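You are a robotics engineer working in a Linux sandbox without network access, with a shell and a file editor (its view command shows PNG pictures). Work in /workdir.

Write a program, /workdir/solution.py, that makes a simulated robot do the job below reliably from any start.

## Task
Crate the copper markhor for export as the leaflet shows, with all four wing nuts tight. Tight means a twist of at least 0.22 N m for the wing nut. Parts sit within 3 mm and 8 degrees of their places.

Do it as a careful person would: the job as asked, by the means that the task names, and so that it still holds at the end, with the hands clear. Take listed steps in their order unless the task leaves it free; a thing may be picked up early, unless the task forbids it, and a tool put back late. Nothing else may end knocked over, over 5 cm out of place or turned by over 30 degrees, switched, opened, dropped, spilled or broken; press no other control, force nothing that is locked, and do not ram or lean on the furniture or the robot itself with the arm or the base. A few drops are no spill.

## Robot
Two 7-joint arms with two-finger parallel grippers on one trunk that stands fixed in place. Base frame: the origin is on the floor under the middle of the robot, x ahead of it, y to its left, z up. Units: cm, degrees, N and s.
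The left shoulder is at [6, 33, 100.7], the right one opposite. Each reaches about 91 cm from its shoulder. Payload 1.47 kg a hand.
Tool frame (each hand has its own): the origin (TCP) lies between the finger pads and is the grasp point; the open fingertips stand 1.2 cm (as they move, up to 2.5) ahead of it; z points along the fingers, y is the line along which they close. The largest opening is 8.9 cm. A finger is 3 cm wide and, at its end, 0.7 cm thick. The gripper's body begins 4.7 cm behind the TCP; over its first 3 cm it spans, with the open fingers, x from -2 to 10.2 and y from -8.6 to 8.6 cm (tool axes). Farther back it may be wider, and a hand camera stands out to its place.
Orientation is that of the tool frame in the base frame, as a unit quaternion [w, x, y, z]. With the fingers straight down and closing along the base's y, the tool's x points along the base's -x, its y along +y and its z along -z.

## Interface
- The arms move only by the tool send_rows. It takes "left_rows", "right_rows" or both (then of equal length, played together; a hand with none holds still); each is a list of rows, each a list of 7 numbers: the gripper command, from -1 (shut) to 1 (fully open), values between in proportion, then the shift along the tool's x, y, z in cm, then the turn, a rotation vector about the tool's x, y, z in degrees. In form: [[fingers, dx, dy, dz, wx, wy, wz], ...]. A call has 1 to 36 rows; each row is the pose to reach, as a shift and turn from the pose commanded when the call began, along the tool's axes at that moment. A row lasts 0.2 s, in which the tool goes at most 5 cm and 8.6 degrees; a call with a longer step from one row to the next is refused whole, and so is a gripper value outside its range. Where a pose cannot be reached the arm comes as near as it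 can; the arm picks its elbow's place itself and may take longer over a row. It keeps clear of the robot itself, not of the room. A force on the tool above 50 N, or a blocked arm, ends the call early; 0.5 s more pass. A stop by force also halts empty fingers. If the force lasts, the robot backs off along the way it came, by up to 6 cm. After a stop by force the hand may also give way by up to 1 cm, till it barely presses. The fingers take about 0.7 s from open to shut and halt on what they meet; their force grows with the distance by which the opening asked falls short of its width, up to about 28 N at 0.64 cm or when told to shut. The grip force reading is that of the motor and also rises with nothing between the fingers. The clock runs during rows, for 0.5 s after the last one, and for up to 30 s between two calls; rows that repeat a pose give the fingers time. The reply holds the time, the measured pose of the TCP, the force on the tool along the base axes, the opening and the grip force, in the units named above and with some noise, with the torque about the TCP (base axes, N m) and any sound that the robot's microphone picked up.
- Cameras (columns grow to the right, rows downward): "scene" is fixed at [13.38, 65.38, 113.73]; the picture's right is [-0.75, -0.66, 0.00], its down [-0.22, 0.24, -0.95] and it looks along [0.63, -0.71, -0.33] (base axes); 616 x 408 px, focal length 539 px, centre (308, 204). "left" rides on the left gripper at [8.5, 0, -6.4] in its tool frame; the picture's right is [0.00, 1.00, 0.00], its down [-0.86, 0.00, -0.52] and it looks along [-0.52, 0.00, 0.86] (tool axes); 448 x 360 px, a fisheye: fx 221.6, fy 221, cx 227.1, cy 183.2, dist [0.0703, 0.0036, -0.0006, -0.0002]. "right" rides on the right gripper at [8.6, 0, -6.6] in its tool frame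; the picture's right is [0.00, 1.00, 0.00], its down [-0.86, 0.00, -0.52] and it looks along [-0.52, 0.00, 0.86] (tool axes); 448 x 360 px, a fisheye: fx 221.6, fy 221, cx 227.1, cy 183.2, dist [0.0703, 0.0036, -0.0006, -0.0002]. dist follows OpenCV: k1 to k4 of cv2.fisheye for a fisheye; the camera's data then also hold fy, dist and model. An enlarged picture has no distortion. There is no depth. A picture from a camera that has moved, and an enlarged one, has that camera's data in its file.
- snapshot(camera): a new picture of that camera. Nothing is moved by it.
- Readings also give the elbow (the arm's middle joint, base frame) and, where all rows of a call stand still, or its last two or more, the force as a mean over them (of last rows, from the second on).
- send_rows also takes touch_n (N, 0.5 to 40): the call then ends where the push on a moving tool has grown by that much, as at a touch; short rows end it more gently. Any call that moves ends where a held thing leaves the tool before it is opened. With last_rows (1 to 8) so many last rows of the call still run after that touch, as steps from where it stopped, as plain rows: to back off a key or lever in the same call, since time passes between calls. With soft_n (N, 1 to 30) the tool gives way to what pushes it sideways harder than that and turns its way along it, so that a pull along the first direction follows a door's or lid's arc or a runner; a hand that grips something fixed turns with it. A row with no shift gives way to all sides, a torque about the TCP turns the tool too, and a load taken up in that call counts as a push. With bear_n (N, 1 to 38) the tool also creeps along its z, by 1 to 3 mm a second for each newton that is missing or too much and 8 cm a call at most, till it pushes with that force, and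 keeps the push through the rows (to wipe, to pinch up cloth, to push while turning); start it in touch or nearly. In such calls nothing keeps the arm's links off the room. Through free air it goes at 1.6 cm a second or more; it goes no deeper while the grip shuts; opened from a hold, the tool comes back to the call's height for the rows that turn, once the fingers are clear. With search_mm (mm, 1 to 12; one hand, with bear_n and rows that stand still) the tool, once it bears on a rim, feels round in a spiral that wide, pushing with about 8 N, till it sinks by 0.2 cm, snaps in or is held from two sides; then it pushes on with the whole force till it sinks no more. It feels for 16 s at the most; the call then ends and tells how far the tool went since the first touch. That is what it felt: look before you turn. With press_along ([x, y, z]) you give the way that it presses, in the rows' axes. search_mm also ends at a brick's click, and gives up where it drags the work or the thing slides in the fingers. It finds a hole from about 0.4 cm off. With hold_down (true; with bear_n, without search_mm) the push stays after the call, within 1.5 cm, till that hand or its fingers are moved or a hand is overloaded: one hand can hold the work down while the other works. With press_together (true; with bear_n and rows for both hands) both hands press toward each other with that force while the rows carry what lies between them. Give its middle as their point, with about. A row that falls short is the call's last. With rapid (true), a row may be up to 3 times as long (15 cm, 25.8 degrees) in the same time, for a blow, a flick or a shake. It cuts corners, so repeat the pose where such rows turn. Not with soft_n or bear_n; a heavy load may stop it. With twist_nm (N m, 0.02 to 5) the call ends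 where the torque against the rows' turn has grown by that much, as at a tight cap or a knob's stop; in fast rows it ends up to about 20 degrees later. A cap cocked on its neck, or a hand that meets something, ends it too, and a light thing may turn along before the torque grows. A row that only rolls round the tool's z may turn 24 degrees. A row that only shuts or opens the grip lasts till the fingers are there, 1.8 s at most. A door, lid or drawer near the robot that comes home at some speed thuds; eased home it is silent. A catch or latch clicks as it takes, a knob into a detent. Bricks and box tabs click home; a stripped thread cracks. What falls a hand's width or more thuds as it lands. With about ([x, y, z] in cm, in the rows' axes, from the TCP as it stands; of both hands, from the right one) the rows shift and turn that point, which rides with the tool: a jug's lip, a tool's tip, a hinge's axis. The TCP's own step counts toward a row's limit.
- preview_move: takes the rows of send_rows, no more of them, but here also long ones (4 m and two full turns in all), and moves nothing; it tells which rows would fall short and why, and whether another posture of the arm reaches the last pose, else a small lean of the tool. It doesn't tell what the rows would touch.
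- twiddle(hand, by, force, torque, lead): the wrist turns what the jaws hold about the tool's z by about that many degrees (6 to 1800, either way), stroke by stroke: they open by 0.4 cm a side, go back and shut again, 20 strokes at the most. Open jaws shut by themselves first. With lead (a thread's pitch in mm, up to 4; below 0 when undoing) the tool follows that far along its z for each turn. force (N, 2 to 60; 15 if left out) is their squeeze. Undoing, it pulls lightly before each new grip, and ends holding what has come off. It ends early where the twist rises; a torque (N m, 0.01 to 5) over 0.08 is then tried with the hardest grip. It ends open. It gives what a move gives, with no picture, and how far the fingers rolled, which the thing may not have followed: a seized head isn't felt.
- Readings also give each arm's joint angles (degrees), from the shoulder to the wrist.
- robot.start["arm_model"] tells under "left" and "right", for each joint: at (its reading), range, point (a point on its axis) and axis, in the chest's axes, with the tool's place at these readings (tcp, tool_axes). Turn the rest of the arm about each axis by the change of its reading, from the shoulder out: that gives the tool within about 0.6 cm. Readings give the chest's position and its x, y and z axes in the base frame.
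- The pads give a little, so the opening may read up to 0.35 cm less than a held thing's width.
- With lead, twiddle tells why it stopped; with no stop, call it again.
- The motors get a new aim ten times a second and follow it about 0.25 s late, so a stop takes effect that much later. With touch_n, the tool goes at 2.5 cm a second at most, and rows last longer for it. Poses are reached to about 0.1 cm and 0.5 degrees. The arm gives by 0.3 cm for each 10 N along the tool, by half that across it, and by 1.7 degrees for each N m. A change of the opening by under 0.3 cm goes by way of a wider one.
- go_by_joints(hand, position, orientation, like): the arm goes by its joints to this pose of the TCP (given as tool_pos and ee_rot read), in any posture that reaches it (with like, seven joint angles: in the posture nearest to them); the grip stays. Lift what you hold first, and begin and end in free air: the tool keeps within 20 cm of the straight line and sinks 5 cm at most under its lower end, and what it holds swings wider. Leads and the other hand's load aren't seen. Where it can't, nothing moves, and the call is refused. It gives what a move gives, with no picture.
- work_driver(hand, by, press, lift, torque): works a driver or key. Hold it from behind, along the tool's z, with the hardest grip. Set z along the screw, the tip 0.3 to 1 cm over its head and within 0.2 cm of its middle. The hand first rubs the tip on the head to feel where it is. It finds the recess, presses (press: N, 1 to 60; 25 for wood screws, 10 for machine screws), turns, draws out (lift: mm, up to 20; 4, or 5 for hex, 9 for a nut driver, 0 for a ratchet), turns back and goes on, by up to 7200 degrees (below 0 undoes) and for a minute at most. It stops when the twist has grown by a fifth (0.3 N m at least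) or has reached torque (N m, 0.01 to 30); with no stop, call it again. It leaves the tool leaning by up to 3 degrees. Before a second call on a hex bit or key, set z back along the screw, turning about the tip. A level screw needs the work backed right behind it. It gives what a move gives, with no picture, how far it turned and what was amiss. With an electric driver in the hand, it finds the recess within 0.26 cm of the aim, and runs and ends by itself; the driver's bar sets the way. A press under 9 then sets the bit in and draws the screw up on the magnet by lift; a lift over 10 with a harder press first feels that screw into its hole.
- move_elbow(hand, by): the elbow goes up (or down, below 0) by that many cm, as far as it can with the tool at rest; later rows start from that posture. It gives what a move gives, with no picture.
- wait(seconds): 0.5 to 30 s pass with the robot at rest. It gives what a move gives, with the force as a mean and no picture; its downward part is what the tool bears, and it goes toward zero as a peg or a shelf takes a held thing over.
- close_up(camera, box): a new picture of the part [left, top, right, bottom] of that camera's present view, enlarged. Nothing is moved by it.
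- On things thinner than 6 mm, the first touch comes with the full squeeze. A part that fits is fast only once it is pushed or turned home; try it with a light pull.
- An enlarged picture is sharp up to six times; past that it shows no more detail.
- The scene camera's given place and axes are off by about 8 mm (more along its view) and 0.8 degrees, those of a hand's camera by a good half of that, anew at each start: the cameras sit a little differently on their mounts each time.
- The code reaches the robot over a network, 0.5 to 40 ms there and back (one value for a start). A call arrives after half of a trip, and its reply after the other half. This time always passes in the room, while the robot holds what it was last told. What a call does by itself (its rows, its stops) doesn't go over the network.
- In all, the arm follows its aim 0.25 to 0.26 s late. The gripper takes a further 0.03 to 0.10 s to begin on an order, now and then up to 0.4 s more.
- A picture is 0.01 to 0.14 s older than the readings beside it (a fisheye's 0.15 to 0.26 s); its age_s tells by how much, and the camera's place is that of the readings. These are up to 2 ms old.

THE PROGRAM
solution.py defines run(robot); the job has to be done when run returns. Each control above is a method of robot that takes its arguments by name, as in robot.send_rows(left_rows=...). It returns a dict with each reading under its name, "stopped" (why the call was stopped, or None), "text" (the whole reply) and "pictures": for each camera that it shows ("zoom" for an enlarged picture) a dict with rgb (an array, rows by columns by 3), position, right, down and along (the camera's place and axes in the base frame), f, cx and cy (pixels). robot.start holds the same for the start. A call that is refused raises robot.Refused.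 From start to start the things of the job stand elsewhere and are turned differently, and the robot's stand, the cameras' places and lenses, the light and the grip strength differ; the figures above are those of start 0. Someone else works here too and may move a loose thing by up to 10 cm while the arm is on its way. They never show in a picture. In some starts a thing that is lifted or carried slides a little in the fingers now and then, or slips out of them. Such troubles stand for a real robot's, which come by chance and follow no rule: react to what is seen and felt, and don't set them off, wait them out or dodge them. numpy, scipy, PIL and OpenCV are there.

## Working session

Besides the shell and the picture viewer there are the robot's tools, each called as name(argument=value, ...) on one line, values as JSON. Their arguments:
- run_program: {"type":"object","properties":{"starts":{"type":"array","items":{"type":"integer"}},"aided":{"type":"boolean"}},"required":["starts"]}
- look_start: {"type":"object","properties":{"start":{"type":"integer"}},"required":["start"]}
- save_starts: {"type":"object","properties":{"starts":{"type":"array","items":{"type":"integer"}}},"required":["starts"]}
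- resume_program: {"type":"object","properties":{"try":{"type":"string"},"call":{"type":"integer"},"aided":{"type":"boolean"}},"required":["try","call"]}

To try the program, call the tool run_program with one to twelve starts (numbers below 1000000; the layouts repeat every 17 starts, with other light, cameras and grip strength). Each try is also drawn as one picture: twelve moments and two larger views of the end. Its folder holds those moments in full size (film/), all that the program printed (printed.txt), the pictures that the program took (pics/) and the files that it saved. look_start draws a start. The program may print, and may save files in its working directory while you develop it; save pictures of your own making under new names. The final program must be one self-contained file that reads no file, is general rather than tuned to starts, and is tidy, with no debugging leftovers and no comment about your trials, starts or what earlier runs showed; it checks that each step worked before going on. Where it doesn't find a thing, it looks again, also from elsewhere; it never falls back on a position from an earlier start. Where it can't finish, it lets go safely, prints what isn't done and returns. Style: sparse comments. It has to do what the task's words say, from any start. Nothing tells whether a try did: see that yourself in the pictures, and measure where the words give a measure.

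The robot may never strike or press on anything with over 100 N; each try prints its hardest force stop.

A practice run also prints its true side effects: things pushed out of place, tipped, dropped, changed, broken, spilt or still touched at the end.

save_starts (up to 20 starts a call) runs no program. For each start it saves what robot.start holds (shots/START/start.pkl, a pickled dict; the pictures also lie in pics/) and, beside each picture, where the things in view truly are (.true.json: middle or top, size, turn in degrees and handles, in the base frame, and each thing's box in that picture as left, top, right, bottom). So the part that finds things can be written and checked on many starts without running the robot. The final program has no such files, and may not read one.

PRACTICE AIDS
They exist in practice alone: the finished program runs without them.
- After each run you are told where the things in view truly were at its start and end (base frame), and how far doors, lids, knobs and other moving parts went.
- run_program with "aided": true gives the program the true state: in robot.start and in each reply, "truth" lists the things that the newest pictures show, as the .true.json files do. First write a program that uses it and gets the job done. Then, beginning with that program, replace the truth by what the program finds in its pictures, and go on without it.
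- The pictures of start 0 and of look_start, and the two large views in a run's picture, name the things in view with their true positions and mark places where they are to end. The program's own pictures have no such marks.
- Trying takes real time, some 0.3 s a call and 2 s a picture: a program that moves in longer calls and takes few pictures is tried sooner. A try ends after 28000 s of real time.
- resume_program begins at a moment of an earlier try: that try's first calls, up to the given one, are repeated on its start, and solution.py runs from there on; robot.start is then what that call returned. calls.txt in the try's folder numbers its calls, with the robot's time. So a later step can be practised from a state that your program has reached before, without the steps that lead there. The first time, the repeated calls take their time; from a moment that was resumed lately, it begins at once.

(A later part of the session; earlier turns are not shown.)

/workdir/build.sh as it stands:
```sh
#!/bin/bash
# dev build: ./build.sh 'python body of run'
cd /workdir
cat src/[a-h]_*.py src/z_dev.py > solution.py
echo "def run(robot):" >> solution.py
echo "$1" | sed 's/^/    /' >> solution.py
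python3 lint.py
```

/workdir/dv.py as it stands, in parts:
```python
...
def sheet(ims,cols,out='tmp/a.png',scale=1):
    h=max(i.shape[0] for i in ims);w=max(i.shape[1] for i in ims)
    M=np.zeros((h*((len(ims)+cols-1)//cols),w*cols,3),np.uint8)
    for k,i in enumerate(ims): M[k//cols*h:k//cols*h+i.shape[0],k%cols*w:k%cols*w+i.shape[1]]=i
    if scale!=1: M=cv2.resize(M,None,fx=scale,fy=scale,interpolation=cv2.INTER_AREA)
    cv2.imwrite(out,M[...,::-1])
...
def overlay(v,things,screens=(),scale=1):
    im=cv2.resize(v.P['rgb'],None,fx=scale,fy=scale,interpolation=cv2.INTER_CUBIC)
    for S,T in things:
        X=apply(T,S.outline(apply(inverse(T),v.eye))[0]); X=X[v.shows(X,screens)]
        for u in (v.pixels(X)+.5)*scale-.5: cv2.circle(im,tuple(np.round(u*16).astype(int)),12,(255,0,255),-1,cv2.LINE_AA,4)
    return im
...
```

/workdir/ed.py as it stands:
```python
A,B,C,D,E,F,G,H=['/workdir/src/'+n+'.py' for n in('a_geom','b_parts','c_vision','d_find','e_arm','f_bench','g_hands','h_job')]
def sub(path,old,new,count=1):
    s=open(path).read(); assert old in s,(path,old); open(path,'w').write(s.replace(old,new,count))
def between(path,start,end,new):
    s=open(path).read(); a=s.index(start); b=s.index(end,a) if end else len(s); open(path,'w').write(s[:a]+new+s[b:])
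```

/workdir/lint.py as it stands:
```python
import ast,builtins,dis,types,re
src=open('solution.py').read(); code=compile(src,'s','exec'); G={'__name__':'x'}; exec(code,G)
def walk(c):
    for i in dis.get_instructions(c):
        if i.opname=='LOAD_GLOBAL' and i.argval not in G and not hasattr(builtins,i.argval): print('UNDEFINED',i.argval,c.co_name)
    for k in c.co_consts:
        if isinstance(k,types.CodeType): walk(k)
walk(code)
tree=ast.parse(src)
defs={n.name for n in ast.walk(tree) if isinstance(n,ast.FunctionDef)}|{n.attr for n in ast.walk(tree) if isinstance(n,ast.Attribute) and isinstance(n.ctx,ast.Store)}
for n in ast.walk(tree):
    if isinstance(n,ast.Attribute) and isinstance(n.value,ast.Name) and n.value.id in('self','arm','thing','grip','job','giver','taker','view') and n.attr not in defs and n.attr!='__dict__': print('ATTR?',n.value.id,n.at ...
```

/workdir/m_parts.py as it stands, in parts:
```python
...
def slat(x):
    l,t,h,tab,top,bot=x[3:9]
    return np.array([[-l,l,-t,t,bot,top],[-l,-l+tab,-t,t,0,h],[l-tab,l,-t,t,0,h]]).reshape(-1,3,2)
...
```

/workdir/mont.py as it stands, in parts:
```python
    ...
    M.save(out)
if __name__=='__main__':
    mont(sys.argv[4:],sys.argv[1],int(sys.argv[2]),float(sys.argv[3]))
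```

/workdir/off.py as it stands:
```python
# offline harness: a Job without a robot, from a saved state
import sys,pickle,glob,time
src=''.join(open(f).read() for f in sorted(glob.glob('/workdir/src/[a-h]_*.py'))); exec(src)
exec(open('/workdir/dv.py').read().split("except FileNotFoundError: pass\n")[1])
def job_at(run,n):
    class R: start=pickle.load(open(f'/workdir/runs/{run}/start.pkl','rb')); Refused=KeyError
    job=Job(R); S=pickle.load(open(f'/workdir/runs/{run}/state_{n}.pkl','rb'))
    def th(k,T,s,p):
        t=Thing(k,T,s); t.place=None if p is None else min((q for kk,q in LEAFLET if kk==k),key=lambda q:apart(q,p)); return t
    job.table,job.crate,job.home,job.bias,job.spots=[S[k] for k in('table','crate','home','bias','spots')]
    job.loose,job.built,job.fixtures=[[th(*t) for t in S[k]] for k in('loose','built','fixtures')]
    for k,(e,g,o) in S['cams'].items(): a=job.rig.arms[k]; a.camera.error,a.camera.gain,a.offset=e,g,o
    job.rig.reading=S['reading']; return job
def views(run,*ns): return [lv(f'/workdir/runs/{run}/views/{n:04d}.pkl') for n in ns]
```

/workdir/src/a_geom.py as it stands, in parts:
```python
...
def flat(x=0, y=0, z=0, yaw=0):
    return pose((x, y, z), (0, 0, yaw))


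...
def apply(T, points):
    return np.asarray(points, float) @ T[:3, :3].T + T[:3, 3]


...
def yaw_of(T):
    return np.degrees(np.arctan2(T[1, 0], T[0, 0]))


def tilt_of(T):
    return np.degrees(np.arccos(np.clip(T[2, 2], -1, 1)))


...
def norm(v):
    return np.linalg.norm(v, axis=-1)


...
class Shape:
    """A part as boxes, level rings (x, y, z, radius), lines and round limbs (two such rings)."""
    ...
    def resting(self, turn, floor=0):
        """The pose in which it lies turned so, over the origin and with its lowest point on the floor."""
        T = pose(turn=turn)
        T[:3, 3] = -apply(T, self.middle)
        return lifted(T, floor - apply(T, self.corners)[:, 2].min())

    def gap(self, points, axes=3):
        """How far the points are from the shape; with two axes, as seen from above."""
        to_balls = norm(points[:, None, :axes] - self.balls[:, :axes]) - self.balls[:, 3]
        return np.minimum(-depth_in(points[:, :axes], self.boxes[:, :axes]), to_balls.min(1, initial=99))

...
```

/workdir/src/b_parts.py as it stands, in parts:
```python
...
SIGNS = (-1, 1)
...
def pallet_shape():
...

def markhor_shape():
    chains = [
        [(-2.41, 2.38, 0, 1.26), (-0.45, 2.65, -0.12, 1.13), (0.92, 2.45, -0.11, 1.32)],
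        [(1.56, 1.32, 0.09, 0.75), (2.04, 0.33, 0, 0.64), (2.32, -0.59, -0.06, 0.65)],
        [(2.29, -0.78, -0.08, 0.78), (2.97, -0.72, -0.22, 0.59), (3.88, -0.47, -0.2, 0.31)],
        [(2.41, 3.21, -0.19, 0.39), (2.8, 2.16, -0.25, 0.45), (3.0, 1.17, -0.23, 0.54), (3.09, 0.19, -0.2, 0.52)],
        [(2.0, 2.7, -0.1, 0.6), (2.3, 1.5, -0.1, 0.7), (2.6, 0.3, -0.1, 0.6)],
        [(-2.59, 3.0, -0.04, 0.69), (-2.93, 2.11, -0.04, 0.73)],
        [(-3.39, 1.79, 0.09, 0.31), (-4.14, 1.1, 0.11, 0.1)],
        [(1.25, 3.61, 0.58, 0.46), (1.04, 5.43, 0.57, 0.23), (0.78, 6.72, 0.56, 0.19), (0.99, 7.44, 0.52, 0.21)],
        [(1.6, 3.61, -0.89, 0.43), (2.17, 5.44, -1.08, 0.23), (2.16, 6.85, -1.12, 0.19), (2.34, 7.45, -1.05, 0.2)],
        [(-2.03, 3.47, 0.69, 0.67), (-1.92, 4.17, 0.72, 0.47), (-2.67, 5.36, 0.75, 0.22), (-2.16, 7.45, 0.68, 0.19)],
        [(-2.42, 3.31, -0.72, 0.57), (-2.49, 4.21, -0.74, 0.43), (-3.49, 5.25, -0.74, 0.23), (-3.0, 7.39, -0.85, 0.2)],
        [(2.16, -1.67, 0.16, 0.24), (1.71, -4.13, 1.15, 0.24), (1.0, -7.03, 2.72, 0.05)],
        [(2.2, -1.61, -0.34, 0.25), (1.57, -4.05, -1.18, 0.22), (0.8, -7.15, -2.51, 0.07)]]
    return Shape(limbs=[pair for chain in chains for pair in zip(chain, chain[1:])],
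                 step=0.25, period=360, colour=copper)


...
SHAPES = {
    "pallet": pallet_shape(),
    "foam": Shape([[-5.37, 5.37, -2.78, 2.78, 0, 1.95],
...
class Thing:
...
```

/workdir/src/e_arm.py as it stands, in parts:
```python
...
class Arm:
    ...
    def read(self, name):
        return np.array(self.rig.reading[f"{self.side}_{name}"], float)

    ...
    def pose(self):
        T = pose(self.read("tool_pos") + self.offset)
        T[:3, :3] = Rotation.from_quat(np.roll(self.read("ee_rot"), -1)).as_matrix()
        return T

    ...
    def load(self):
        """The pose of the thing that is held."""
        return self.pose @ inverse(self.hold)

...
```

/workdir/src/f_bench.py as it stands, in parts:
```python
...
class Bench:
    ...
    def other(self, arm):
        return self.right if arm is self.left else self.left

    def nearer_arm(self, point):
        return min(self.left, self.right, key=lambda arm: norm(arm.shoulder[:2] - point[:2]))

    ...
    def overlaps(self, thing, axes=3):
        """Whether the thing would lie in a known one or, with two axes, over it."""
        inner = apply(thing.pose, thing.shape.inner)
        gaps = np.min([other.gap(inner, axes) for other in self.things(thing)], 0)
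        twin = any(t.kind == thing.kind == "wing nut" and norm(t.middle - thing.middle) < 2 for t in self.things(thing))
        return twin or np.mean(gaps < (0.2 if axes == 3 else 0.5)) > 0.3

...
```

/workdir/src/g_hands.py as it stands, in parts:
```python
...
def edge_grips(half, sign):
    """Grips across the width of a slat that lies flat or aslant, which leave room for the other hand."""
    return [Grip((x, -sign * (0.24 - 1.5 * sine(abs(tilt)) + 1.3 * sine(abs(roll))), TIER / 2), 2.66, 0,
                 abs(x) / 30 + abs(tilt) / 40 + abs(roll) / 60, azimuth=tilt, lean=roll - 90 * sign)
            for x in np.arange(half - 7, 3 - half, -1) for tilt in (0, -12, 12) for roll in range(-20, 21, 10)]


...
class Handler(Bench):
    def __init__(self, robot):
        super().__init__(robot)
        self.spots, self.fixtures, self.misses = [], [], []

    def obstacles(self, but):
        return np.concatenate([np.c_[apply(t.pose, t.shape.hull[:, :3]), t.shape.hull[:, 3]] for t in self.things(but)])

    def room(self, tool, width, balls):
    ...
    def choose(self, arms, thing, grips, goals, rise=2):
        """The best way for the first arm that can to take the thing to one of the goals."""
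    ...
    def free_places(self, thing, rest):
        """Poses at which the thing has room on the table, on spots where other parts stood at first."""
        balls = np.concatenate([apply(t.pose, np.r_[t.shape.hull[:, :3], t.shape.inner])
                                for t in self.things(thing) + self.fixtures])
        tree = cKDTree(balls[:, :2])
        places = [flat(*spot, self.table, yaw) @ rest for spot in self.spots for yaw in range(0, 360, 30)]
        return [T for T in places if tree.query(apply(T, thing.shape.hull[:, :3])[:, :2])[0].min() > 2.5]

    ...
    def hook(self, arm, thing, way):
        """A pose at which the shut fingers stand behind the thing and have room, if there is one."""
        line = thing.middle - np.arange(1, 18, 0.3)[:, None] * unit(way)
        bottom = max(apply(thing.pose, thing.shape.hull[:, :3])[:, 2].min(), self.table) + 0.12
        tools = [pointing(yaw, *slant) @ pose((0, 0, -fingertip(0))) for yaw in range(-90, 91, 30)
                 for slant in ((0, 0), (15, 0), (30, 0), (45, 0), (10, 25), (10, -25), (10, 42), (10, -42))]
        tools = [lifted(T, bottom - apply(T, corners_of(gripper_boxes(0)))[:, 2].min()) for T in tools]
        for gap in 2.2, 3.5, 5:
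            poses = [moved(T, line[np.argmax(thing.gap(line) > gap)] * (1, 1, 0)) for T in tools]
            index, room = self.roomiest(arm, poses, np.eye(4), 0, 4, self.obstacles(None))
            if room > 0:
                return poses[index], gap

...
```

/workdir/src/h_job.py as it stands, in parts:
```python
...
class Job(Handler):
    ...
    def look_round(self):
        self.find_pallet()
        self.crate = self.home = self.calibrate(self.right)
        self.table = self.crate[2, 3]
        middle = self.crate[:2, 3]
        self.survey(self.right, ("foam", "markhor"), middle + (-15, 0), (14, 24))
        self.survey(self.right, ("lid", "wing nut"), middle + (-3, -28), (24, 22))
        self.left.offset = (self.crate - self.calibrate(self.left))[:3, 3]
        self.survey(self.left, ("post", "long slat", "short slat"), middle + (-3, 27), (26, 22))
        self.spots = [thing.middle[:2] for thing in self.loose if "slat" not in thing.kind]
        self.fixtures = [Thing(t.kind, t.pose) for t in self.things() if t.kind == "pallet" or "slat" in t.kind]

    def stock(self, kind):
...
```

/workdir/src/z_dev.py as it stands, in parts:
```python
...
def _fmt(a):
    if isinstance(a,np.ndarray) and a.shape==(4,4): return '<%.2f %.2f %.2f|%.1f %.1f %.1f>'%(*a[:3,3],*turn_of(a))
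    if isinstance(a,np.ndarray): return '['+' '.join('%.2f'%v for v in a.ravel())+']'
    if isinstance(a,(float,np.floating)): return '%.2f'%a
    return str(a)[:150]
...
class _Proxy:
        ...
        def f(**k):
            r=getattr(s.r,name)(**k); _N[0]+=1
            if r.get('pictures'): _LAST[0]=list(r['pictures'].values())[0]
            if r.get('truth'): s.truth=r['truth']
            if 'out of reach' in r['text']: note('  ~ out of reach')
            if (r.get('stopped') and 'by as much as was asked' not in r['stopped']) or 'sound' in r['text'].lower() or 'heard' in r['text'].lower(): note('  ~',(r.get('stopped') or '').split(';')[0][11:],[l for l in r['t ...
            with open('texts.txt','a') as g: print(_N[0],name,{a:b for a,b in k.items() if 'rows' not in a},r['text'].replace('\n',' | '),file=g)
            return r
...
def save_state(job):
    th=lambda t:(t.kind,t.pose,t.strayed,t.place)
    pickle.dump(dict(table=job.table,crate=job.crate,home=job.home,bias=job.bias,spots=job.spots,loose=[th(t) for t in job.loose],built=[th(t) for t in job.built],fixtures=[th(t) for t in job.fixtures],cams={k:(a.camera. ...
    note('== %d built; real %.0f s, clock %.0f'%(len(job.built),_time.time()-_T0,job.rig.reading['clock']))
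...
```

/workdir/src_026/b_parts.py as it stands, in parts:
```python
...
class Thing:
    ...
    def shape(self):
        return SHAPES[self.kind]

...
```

View /tmp/m.png

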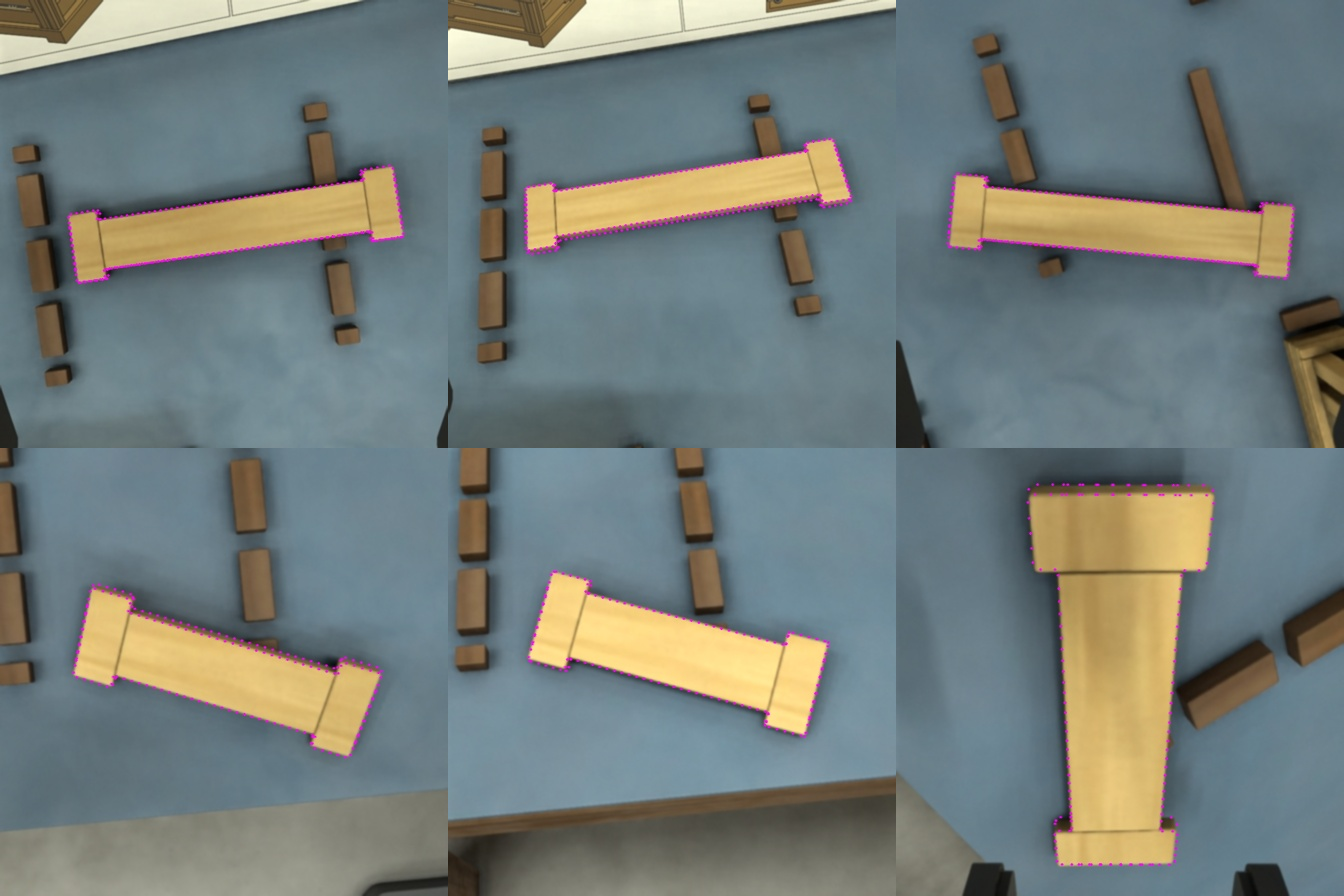

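```bash
cd /workdir && cat > /tmp/t1.py <<'EOF'
exec(open('/workdir/off.py').read())
job=job_at('031_start9',1123)
for t in job.fixtures: print(t.kind,t.pose[:3,3],yaw_of(t.pose))
import os
ns=[int(f[:4]) for f in sorted(os.listdir('runs/031_start9/views')) if 1024<int(f[:4])<1151]
print(ns)
V=[v for v in views('031_start9',*ns) if v.camera.name=='left']
ims=[]
def rails(x,w,h,l=1.6): return Shape([[i*(x-w),i*(x+w),-l,l,0,h] for i in SIGNS],step=0.15)
for v in V[:3]+V[-6:-3]:
    v.image=v.image
    ims.append(overlay(v,[(rails(t.shape.bounds[1,0]-0.8,0.4,0.9),t.pose) for t in job.fixtures if 'slat' in t.kind],scale=1.5))
sheet(ims,3,'/tmp/m.png',0.8)
EOF
python3 /tmp/t1.py
```

```text
pallet [75.52 -5.   73.82] 0.2559743978923204
long slat [73.54 25.   73.78] 90.23806799769484
long slat [80.54 25.05 73.79] 90.14700186583326
long slat [83.77 20.24 73.74] 95.84719348804134
long slat [70.14 29.61 73.78] 94.2068759326521
short slat [63.04 31.46 73.8 ] 89.93454813213269
short slat [66.52 31.47 73.77] 89.99893591815535
short slat [59.51 31.45 73.76] 90.07627940523778
short slat [56.04 31.43 73.79] 90.06845559756277
[1028, 1031, 1034, 1037, 1040, 1043, 1048, 1059, 1071, 1072, 1073, 1074, 1078, 1079, 1080, 1085, 1086, 1087, 1088, 1096, 1104, 1105, 1106, 1107, 1113, 1114, 1115, 1120, 1121, 1122, 1123, 1135, 1138, 1141, 1144, 1147, 1150]
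```

View /tmp/m.png

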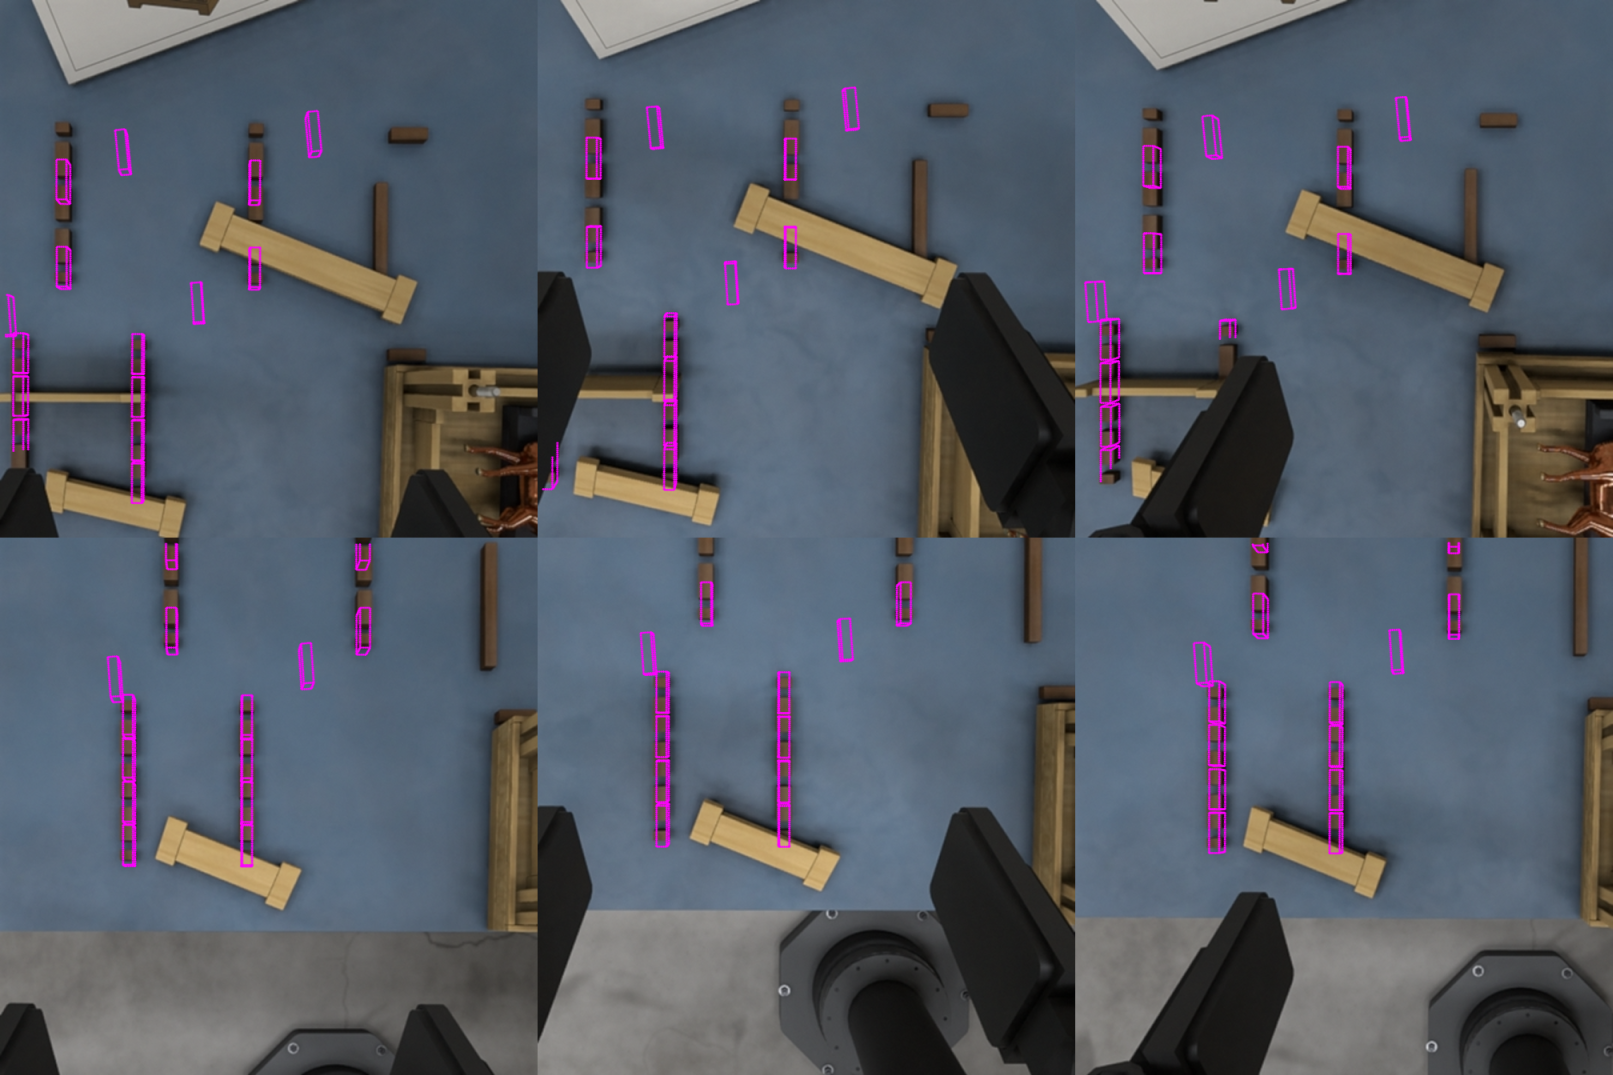

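```bash
cd /workdir && head -36 runs/031_start9/notes.txt | cut -c1-200; grep -c . runs/031_start9/notes.txt; for d in runs/02[6-9]* runs/03*; do echo $d $(grep "found long" $d/notes.txt | awk '{print $5"/"$6"@"$7}'); done
```

```text
7 pallet 0.36 <74.80 -5.50 73.70|0.0 0.0 0.0>
21 calibrate right <75.52 -5.00 73.82|0.0 0.0 0.3> [0.94 0.92 0.90 0.94] <-0.12 -0.22 0.41|0.1 0.0 -0.2>
30 found foam 0.48 0.82 <59.59 2.90 73.77|0.0 0.0 2.9>
30 found markhor 0.65 0.64 <58.31 -11.21 75.79|-5.3 -3.3 16.0>
39 found lid 0.50 0.93 <78.28 -33.26 73.77|0.0 0.0 64.1>
39 found wing nut 0.58 0.58 <52.51 -32.34 73.82|0.0 0.0 78.7>
39 found wing nut 0.58 0.50 <57.55 -32.80 73.81|0.0 0.0 96.6>
39 found wing nut 0.56 0.45 <62.27 -36.95 73.81|0.0 0.0 74.4>
39 found wing nut 0.50 0.57 <55.19 -23.21 73.68|0.0 0.0 102.9>
54 calibrate left <75.38 -5.04 73.91|0.0 0.0 0.1> [0.94 0.94 0.92 0.97] <-0.30 0.18 0.24|-0.2 0.2 -0.3>
63 found post 0.56 0.80 <69.33 16.10 73.79|0.0 0.0 1.2>
63 found post 0.55 0.91 <68.94 9.75 73.80|0.0 0.0 32.7>
63 found post 0.55 0.78 <63.10 19.87 73.77|0.0 0.0 63.2>
63 found post 0.49 0.68 <53.73 19.97 73.79|0.0 0.0 -5.7>
63 found long slat 0.83 0.83 <73.54 25.00 73.78|0.0 0.0 90.2>
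63 found long slat 0.80 0.84 <80.54 25.05 73.79|0.0 0.0 90.1>
63 found long slat 0.77 0.91 <83.77 20.24 73.74|0.0 0.0 95.8>
63 found long slat 0.76 0.89 <70.14 29.61 73.78|0.0 0.0 94.2>
63 found short slat 0.77 0.70 <63.04 31.46 73.80|0.0 0.0 89.9>
63 found short slat 0.75 0.66 <66.52 31.47 73.77|0.0 0.0 90.0>
63 found short slat 0.74 0.92 <59.51 31.45 73.76|0.0 0.0 90.1>
63 found short slat 0.62 0.70 <56.04 31.43 73.79|0.0 0.0 90.1>
63 choose foam right <-0.09 0.00 2.86|178.2 -0.0 25.1> <75.52 -5.00 76.02|0.0 0.0 0.3> 0.69
69 check foam 1.00 <-0.01 -0.04 0.00|0.0 0.0 0.1>
72 gripped foam 5.64 <-0.10 0.01 -0.09|-0.0 -0.0 -0.5> [-0.90 0.30 0.30]
77    shares [0.98]
77 crate right 0.98 <75.51 -5.00 73.76|0.0 0.0 0.3>
78    shares [0.77]
78 crate left 0.77 <75.36 -4.79 73.85|0.1 0.1 0.1>
80    shares [0.79 0.65]
80 sight foam 0.71 <-0.03 -0.01 0.14|0.5 0.2 -0.4>
84 down <0.02 -0.02 0.20|0.1 0.1 0.1> [-0.10 0.00 2.00]
88    shares [0.98]
88 crate right 0.98 <75.59 -5.00 73.77|0.0 0.0 0.3>
89    shares [0.74]
89 crate left 0.74 <75.39 -4.80 73.86|0.1 0.1 0.2>
1106
runs/026_start0 0.89/0.72@<76.97 0.88/0.93@<80.45 0.86/0.87@<73.47 0.73/0.86@<86.05
runs/026_start1 0.83/0.76@<80.50 0.81/0.64@<77.00 0.79/0.79@<84.00 0.74/0.79@<72.27
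runs/026_start2 0.87/0.73@<77.02 0.86/0.86@<80.52 0.84/0.80@<73.52 0.81/0.80@<84.02 0.85/0.84@<80.47
runs/026_start4 0.78/0.70@<84.04 0.77/0.69@<77.45 0.73/0.82@<71.24 0.67/0.84@<90.64
runs/026_start5 0.84/0.64@<76.96 0.83/0.76@<80.48 0.82/0.81@<84.01 0.79/0.69@<71.69
runs/027_start0 0.88/0.70@<76.95 0.88/0.92@<80.45 0.87/0.87@<73.47 0.72/0.88@<86.02
runs/027_start3 0.76/0.75@<69.70 0.70/0.65@<86.64 0.65/0.73@<76.87 0.63/0.69@<91.06
runs/027_start4 0.78/0.67@<84.04 0.76/0.69@<77.45 0.73/0.77@<71.24 0.67/0.83@<90.64
runs/027_start5 0.85/0.68@<77.04 0.84/0.81@<80.54 0.82/0.85@<84.07 0.78/0.67@<71.77
runs/027_start6 0.81/0.83@<71.96 0.78/0.79@<76.30 0.70/0.75@<87.81 0.69/0.79@<92.45
runs/028_start1 0.82/0.75@<80.52 0.82/0.65@<77.05 0.78/0.78@<84.06 0.71/0.83@<72.35
runs/028_start4 0.75/0.55@<77.45 0.74/0.63@<84.08 0.73/0.70@<71.28 0.64/0.76@<90.71
runs/029_start1 0.83/0.71@<77.04 0.83/0.78@<80.52 0.79/0.77@<84.06 0.71/0.83@<72.34
runs/029_start4 0.78/0.77@<84.04 0.77/0.75@<77.46 0.73/0.83@<71.23 0.68/0.85@<90.63
runs/030_start7 0.82/0.71@<76.94 0.81/0.79@<83.95 0.79/0.74@<71.38 0.76/0.80@<80.10
runs/030_start8 0.85/0.72@<77.04 0.84/0.88@<80.53 0.74/0.72@<72.46 0.66/0.76@<86.36
runs/031_start10 0.87/0.92@<80.45 0.85/0.71@<76.94 0.81/0.78@<71.62 0.80/0.75@<85.59
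runs/031_start9 0.83/0.83@<73.54 0.80/0.84@<80.54 0.77/0.91@<83.77 0.76/0.89@<70.14
```

```bash
cd /workdir && ls shots | tr '\n' ' '; for d in runs/02[6-9]* runs/03*; do echo $d $(grep "found short" $d/notes.txt | awk '{print $7","$8}'); done; python3 - <<'EOF'
import json,glob
for s in range(17):
    fs=glob.glob(f'/workdir/shots/{s}/**/*scene.true.json',recursive=True)
    if not fs: continue
    T=json.load(open(fs[0]))
    T=T if isinstance(T,list) else T.get('things',T)
    if s==0: print([t.get('name') for t in T]); print(T[0])
    print(s,[(t['name'][:9],[round(v,1) for v in (t.get('middle') or t.get('top'))[:2]]) for t in T if any(k in t['name'] for k in('rack','pallet','comb','stand'))])
EOF
```

```text
0 1 10 11 12 13 14 15 16 2 3 4 5 6 7 8 9 runs/026_start0 <62.98,31.50 <59.49,31.49 <66.49,31.51 <56.01,31.14
runs/026_start1 <59.46,31.36 <62.99,31.37 <66.46,31.40 <55.99,31.34
runs/026_start2 <63.01,31.53 <59.50,31.53 <66.52,31.53 <56.02,31.52
runs/026_start4 <66.44,31.48 <59.44,31.40 <62.93,31.43 <55.95,31.38
runs/026_start5 <63.03,31.56 <59.50,31.59 <66.51,31.55 <56.01,31.60
runs/027_start0 <59.48,31.57 <62.99,31.57 <66.49,31.56 <56.01,31.57
runs/027_start3 <59.47,31.51 <63.03,31.48 <66.53,31.48 <56.03,31.50
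runs/027_start4 <66.44,31.47 <62.96,31.41 <59.44,31.39 <55.96,31.37
runs/027_start5 <59.55,31.59 <63.12,31.54 <66.58,31.55 <56.11,31.60
runs/027_start6 <59.50,31.66 <63.02,31.65 <66.51,31.63 <56.00,31.67
runs/028_start1 <63.08,31.53 <59.53,31.54 <66.57,31.53 <56.08,31.54
runs/028_start4 <59.46,31.33 <62.97,31.36 <66.45,31.41 <55.99,31.29
runs/029_start1 <59.52,31.52 <63.06,31.51 <66.56,31.51 <56.07,31.53
runs/029_start4 <62.95,31.45 <66.45,31.51 <59.44,31.43 <55.96,31.42
runs/030_start7 <66.41,31.40 <59.43,31.34 <62.95,31.35 <55.95,31.32
runs/030_start8 <63.06,31.46 <59.53,31.46 <66.54,31.48 <56.08,31.45
runs/031_start10 <66.42,31.42 <59.42,31.33 <62.94,31.36 <55.97,31.31
runs/031_start9 <63.04,31.46 <66.52,31.47 <59.51,31.45 <56.04,31.43
['foam bed', 'copper markhor miniature', 'grooved post', 'grooved post', 'grooved post', 'grooved post', 'long slat', 'long slat', 'long slat', 'long slat', 'short slat', 'short slat', 'short slat', 'short slat', 'crate lid', 'wing nut']
{'name': 'foam bed', 'centre': [59.7, 5.6, 75.6], 'size': [5.6, 10.8, 3.3], 'yaw': -99.0, 'tilt': 0, 'foot_top_z': [74.0, 77.3], 'box': [298, 260, 372, 314]}
0 []
1 []
2 []
3 []
4 []
5 []
6 []
7 []
8 []
9 []
10 []
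11 []
12 []
13 []
14 []
15 []
16 []
```

```bash
cd /workdir && cat > /tmp/t1.py <<'EOF'
exec(open('/workdir/off.py').read())
job=job_at('031_start9',1123)
import os
ns=[1028,1031,1034,1135,1071,1078,1096]
V=views('031_start9',*ns)
S=Shape([*[[-3.5,10,y-0.4,y+0.4,0,0.9] for y in (22.2,37.8)],*[[-21,-7.5,y-0.4,y+0.4,0,0.9] for y in (31.7,41.3)],
 *[[-4.5,4.5,j*11.4,j*12.2,0,0.9] for j in SIGNS],*[[i*8.4,i*9.2,j*8.5,j*11,0,0.9] for i in SIGNS for j in SIGNS]],step=0.3)
ims=[overlay(v,[(S,job.home)],scale=1.5) for v in V[:4]]
sheet(ims,2,'/tmp/m.png',1)
EOF
python3 /tmp/t1.py
```

```text
(no output)
```

View /tmp/m.png

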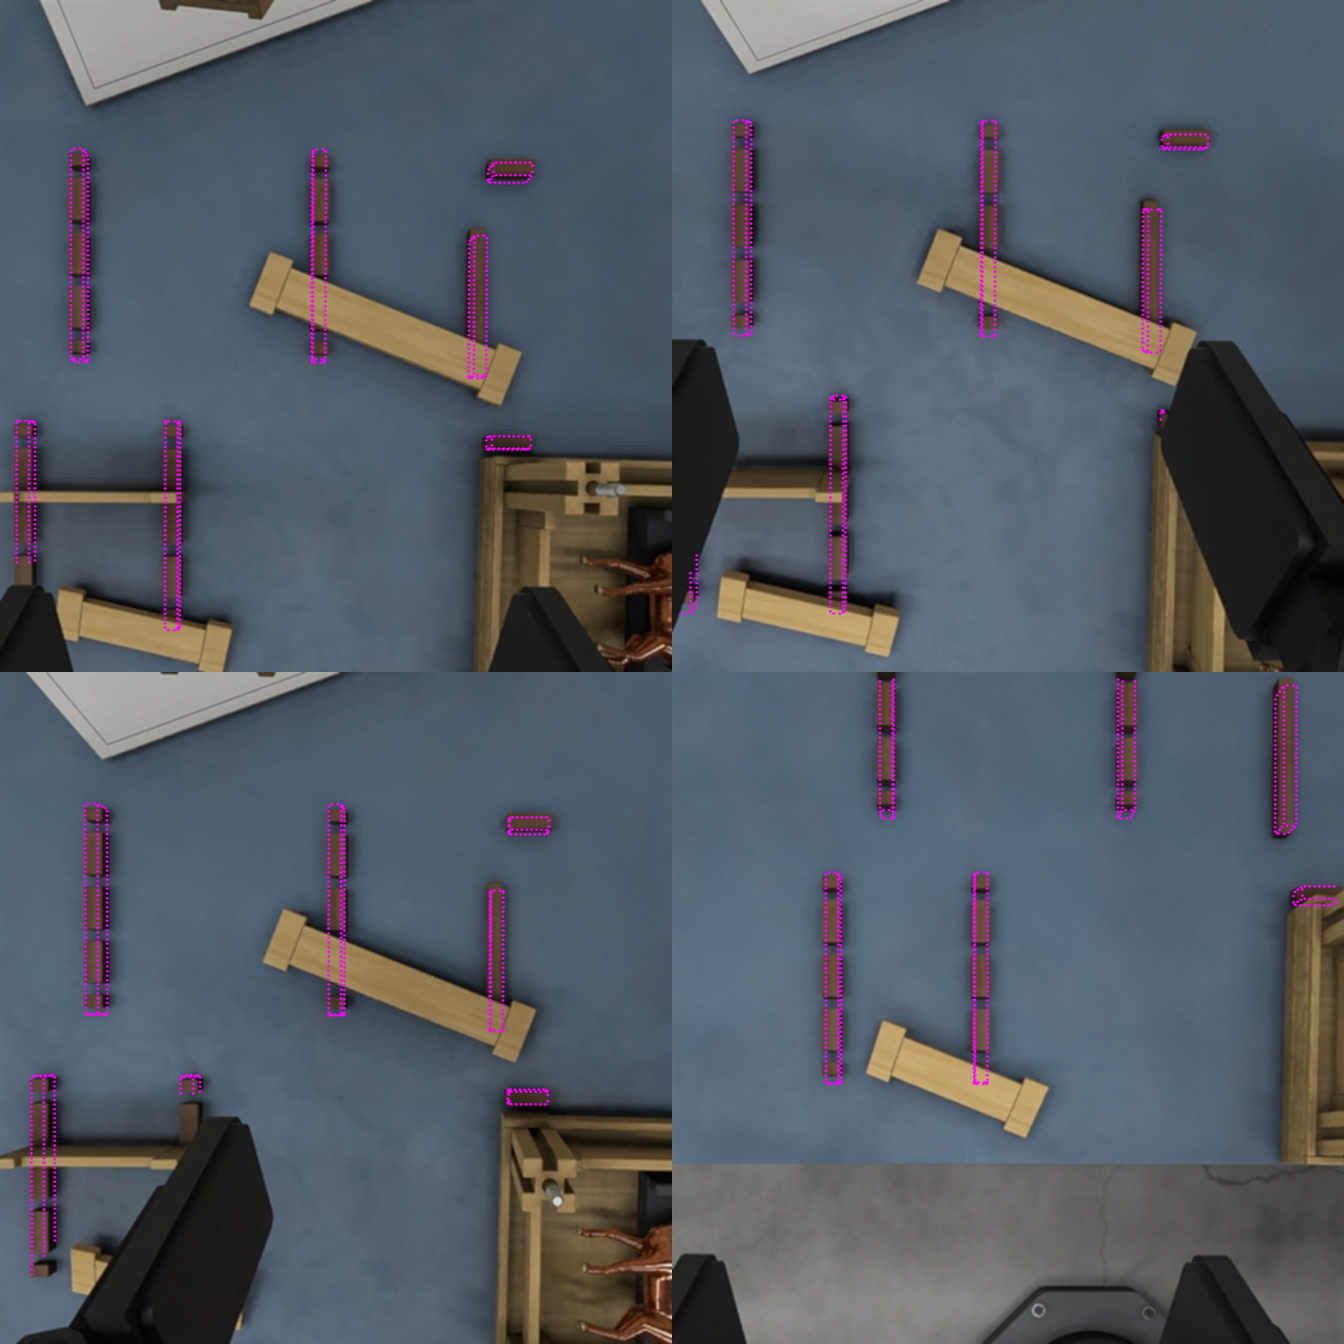

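```bash
cd /workdir && cat > /tmp/e2.py <<'EOF'
import sys; sys.path.insert(0,'/workdir')
from ed import *
sub(B,'''def markhor_shape():''','''def bench_shape():
    """The low blocks round the pallet's place: its cleats and the rails of the slat racks."""
    cleats = [[-4.9, 4.9, j * 11.4, j * 12.2] for j in SIGNS]
    cleats += [[i * 8.4, i * 9.2, j * 8.5, j * 11] for i in SIGNS for j in SIGNS]
    rails = [[x - 6.8, x + 6.8, y + j * half - 0.4, y + j * half + 0.4]
             for x, y, half in ((3.2, 30, 7.8), (-14.2, 36.5, 4.8)) for j in SIGNS]
    return Shape([[*block, 0, 0.9] for block in cleats + rails], step=0.4)


def markhor_shape():''')
sub(B,'''    "pallet": pallet_shape(),''','''    "bench": bench_shape(),
    "pallet": pallet_shape(),''')
sub(G,"self.spots, self.fixtures, self.misses = [], [], []","self.spots, self.misses = [], []")
sub(G,'''    def obstacles(self, but):
        return np.concatenate([np.c_[apply(t.pose, t.shape.hull[:, :3]), t.shape.hull[:, 3]] for t in self.things(but)])
''','''    def obstacles(self, but=None):
        things = Thing("bench", self.home), *self.things(but)
        return np.concatenate([np.c_[apply(t.pose, t.shape.hull[:, :3]), t.shape.hull[:, 3]] for t in things])
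''')
sub(G,"self.obstacles(None)","self.obstacles()")
sub(G,"for t in self.things(thing) + self.fixtures])",'for t in (Thing("bench", self.home), *self.things(thing))])')
sub(H,'''        self.fixtures = [Thing(t.kind, t.pose) for t in self.things() if t.kind == "pallet" or "slat" in t.kind]
''','')
sub('/workdir/src/z_dev.py',"fixtures=[th(t) for t in job.fixtures],","")
sub('/workdir/off.py',"job.loose,job.built,job.fixtures=[[th(*t) for t in S[k]] for k in('loose','built','fixtures')]","job.loose,job.built=[[th(*t) for t in S[k]] for k in('loose','built')]")
EOF
python3 /tmp/e2.py && cat > /tmp/t2.py <<'EOF'
exec(open('/workdir/off.py').read())
def edgeplan(job,slat):
    half=slat.shape.bounds[1,0]; nearer=job.nearer_arm(slat.middle)
    for giver in nearer,job.other(nearer):
        meeting = pose(job.crate[:3, 3] + (2, 21 * giver.sign, 13), (45 * giver.sign, 0, 0))
        p=job.choose([giver], slat, edge_grips(half, giver.sign), [meeting], 0)
        if p: return p
def hookplan(job,thing):
    arm, tree = job.nearer_arm(thing.middle), cKDTree(job.obstacles(thing)[:, :2])
    hull, haven = apply(thing.pose, thing.shape.hull[:, :3]), job.home[:3, 3] + (-14, 27 * arm.sign, 0)
    def drawback(way):
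        gaps = [tree.query((hull + s * way)[:, :2])[0].min() for s in (0.3, 0.6, 1)]
        return norm(thing.middle + way - haven) / 2 - np.minimum(gaps, 4).sum()
    for k,way in enumerate(sorted((apply(flat(yaw=yaw), (5, 0, 0)) for yaw in range(0, 360, 20)), key=drawback)[:10]):
        if h:=job.hook(arm,thing,way): return k,way[:2],round(tilt_of(h[0])),h[1]
if __name__=='__main__':
    rng=np.random.default_rng(0)
    for run,n in (('031_start9',555),('031_start10',681)):
        job=job_at(run,n)
        for kind in 'long slat','short slat':
            t=[t for t in job.loose if t.kind==kind][0]; keep=t.pose; c=0
            while c<14:
                x,y,yaw=rng.uniform(54,88),rng.uniform(0,34),rng.uniform(0,180)
                roll=rng.choice([90,90,70]); 
                for fl in 0,0.9:
                    t.pose=flat(x,y,job.table,yaw)@t.shape.resting((roll,0,0),fl)
                    if t.gap(job.obstacles(t)[:,:3]).min()>-0.02: break
                else: continue
                if job.overlaps(t,2): continue
                c+=1; t0=time.time(); p=edgeplan(job,t); t1=time.time()
                print(kind,round(x),round(y),round(yaw),roll,fl,'edge' if p else hookplan(job,t), '%.1f %.1f'%(t1-t0,time.time()-t1))
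            t.pose=keep
EOF
python3 /tmp/t2.py
```

```text
long slat 76 9 7 90 0 edge 0.2 0.0
long slat 79 18 168 90 0.9 edge 0.2 0.0
long slat 54 29 6 70 0.9 edge 0.1 0.0
long slat 79 6 155 90 0.9 edge 0.0 0.0
long slat 64 14 5 90 0.9 edge 0.0 0.0
long slat 77 22 124 70 0.9 edge 0.0 0.0
long slat 65 17 160 90 0 edge 0.2 0.0
long slat 66 19 58 70 0 edge 0.7 0.0
long slat 74 11 70 90 0 edge 0.2 0.0
long slat 62 21 15 70 0 edge 0.4 0.0
long slat 56 11 27 70 0 edge 0.7 0.0
long slat 74 10 121 70 0.9 edge 0.1 0.0
long slat 75 32 79 90 0 edge 0.4 0.0
long slat 71 14 112 70 0.9 edge 0.0 0.0
short slat 88 32 83 70 0 (0, array([ 3.83, -3.21]), 150, 2.2) 0.1 0.1
short slat 71 18 141 70 0.9 edge 0.0 0.0
short slat 87 1 155 90 0 (3, array([-0.87, -4.92]), 135, 2.2) 0.0 0.3
short slat 87 5 175 70 0.9 (4, array([-0.87,  4.92]), 135, 2.2) 0.0 0.3
short slat 81 31 48 90 0.9 (0, array([-4.7 , -1.71]), 150, 2.2) 0.1 0.1
short slat 72 15 168 70 0 edge 0.1 0.0
short slat 79 21 5 90 0.9 edge 0.0 0.0
short slat 78 1 136 90 0 (0, array([-2.5 , -4.33]), 150, 2.2) 0.0 0.1
short slat 86 2 151 90 0.9 (0, array([-2.5 , -4.33]), 135, 2.2) 0.0 0.1
short slat 56 12 77 70 0 edge 0.2 0.0
short slat 73 9 44 70 0.9 edge 0.0 0.0
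short slat 84 8 22 70 0.9 edge 0.0 0.0
short slat 74 19 146 90 0 edge 0.1 0.0
short slat 73 10 74 90 0 edge 0.1 0.0
long slat 75 33 66 70 0.9 edge 0.1 0.0
long slat 73 20 153 70 0.9 edge 0.1 0.0
long slat 68 31 8 90 0.9 edge 0.1 0.0
long slat 82 14 149 90 0 edge 0.2 0.0
long slat 66 3 117 90 0.9 edge 1.2 0.0
long slat 63 24 170 70 0 edge 0.7 0.0
long slat 83 2 69 90 0.9 (0, array([-3.83,  3.21]), 135, 2.2) 0.2 0.1
long slat 69 17 176 70 0.9 edge 0.0 0.0
long slat 65 9 155 70 0.9 edge 0.6 0.0
long slat 84 17 62 90 0.9 (0, array([-5.,  0.]), 135, 2.2) 0.4 0.1
long slat 65 6 158 70 0.9 edge 1.3 0.0
long slat 82 23 173 90 0 edge 0.1 0.0
long slat 79 29 44 70 0.9 edge 0.0 0.0
long slat 59 23 129 70 0.9 edge 0.0 0.0
short slat 67 31 101 90 0.9 edge 0.0 0.0
short slat 74 7 95 70 0.9 edge 0.1 0.0
short slat 57 33 103 90 0 edge 0.1 0.0
short slat 54 26 176 90 0.9 edge 0.0 0.0
short slat 65 6 121 90 0.9 (0, array([-0.87,  4.92]), 165, 5) 0.4 0.6
short slat 61 20 108 70 0 edge 0.1 0.0
short slat 56 17 134 70 0 edge 0.1 0.0
short slat 60 13 11 70 0 edge 0.1 0.0
short slat 57 13 157 70 0 edge 0.2 0.0
short slat 70 31 138 70 0 edge 0.2 0.0
short slat 84 22 89 90 0.9 (0, array([-3.83,  3.21]), 135, 2.2) 0.1 0.1
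short slat 77 11 128 90 0.9 edge 0.0 0.0
short slat 70 17 142 90 0.9 edge 0.0 0.0
short slat 74 7 145 90 0 edge 0.1 0.0
```

```bash
cd /workdir && grep -H "TROUBLE" runs/02[4-9]*/notes.txt runs/03*/notes.txt | grep -i "slip" | cut -c1-140; grep -H -i "slip" runs/0[01]*/printed.txt runs/02[0-3]*/printed.txt 2>/dev/null | cut -c1-160 | head -20
```

```text
runs/026_start1/notes.txt:315 TROUBLE something slipped out of the left hand
runs/026_start2/notes.txt:416 TROUBLE something slipped out of the left hand
runs/026_start2/notes.txt:570 TROUBLE something slipped out of the right hand
runs/029_start1/notes.txt:118 TROUBLE the markhor slipped out of the right hand
runs/030_start7/notes.txt:150 TROUBLE the pallet slipped out of the left hand
runs/030_start7/notes.txt:151 TROUBLE the pallet slipped out of the right hand
runs/030_start7/notes.txt:259 TROUBLE the pallet slipped out of the right hand
runs/030_start8/notes.txt:696 TROUBLE the lid slipped out of the right hand
```

```bash
cd /workdir && ./build.sh "_DROP['want']={'post':1,'long slat':3,'short slat':2,'wing nut':2}; _DROP['p']=0.8; _DROP['from']=3; _DROP['rows']=16; job=make_job(robot); dev(job.work); job.stand_clear()"; tail -3 solution.py
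```

```text
def seed_of(robot): return int(robot.start['pictures']['scene']['rgb'].sum())
def run(robot):
    _DROP['want']={'post':1,'long slat':3,'short slat':2,'wing nut':2}; _DROP['p']=0.8; _DROP['from']=3; _DROP['rows']=16; job=make_job(robot); dev(job.work); job.stand_clear()
```

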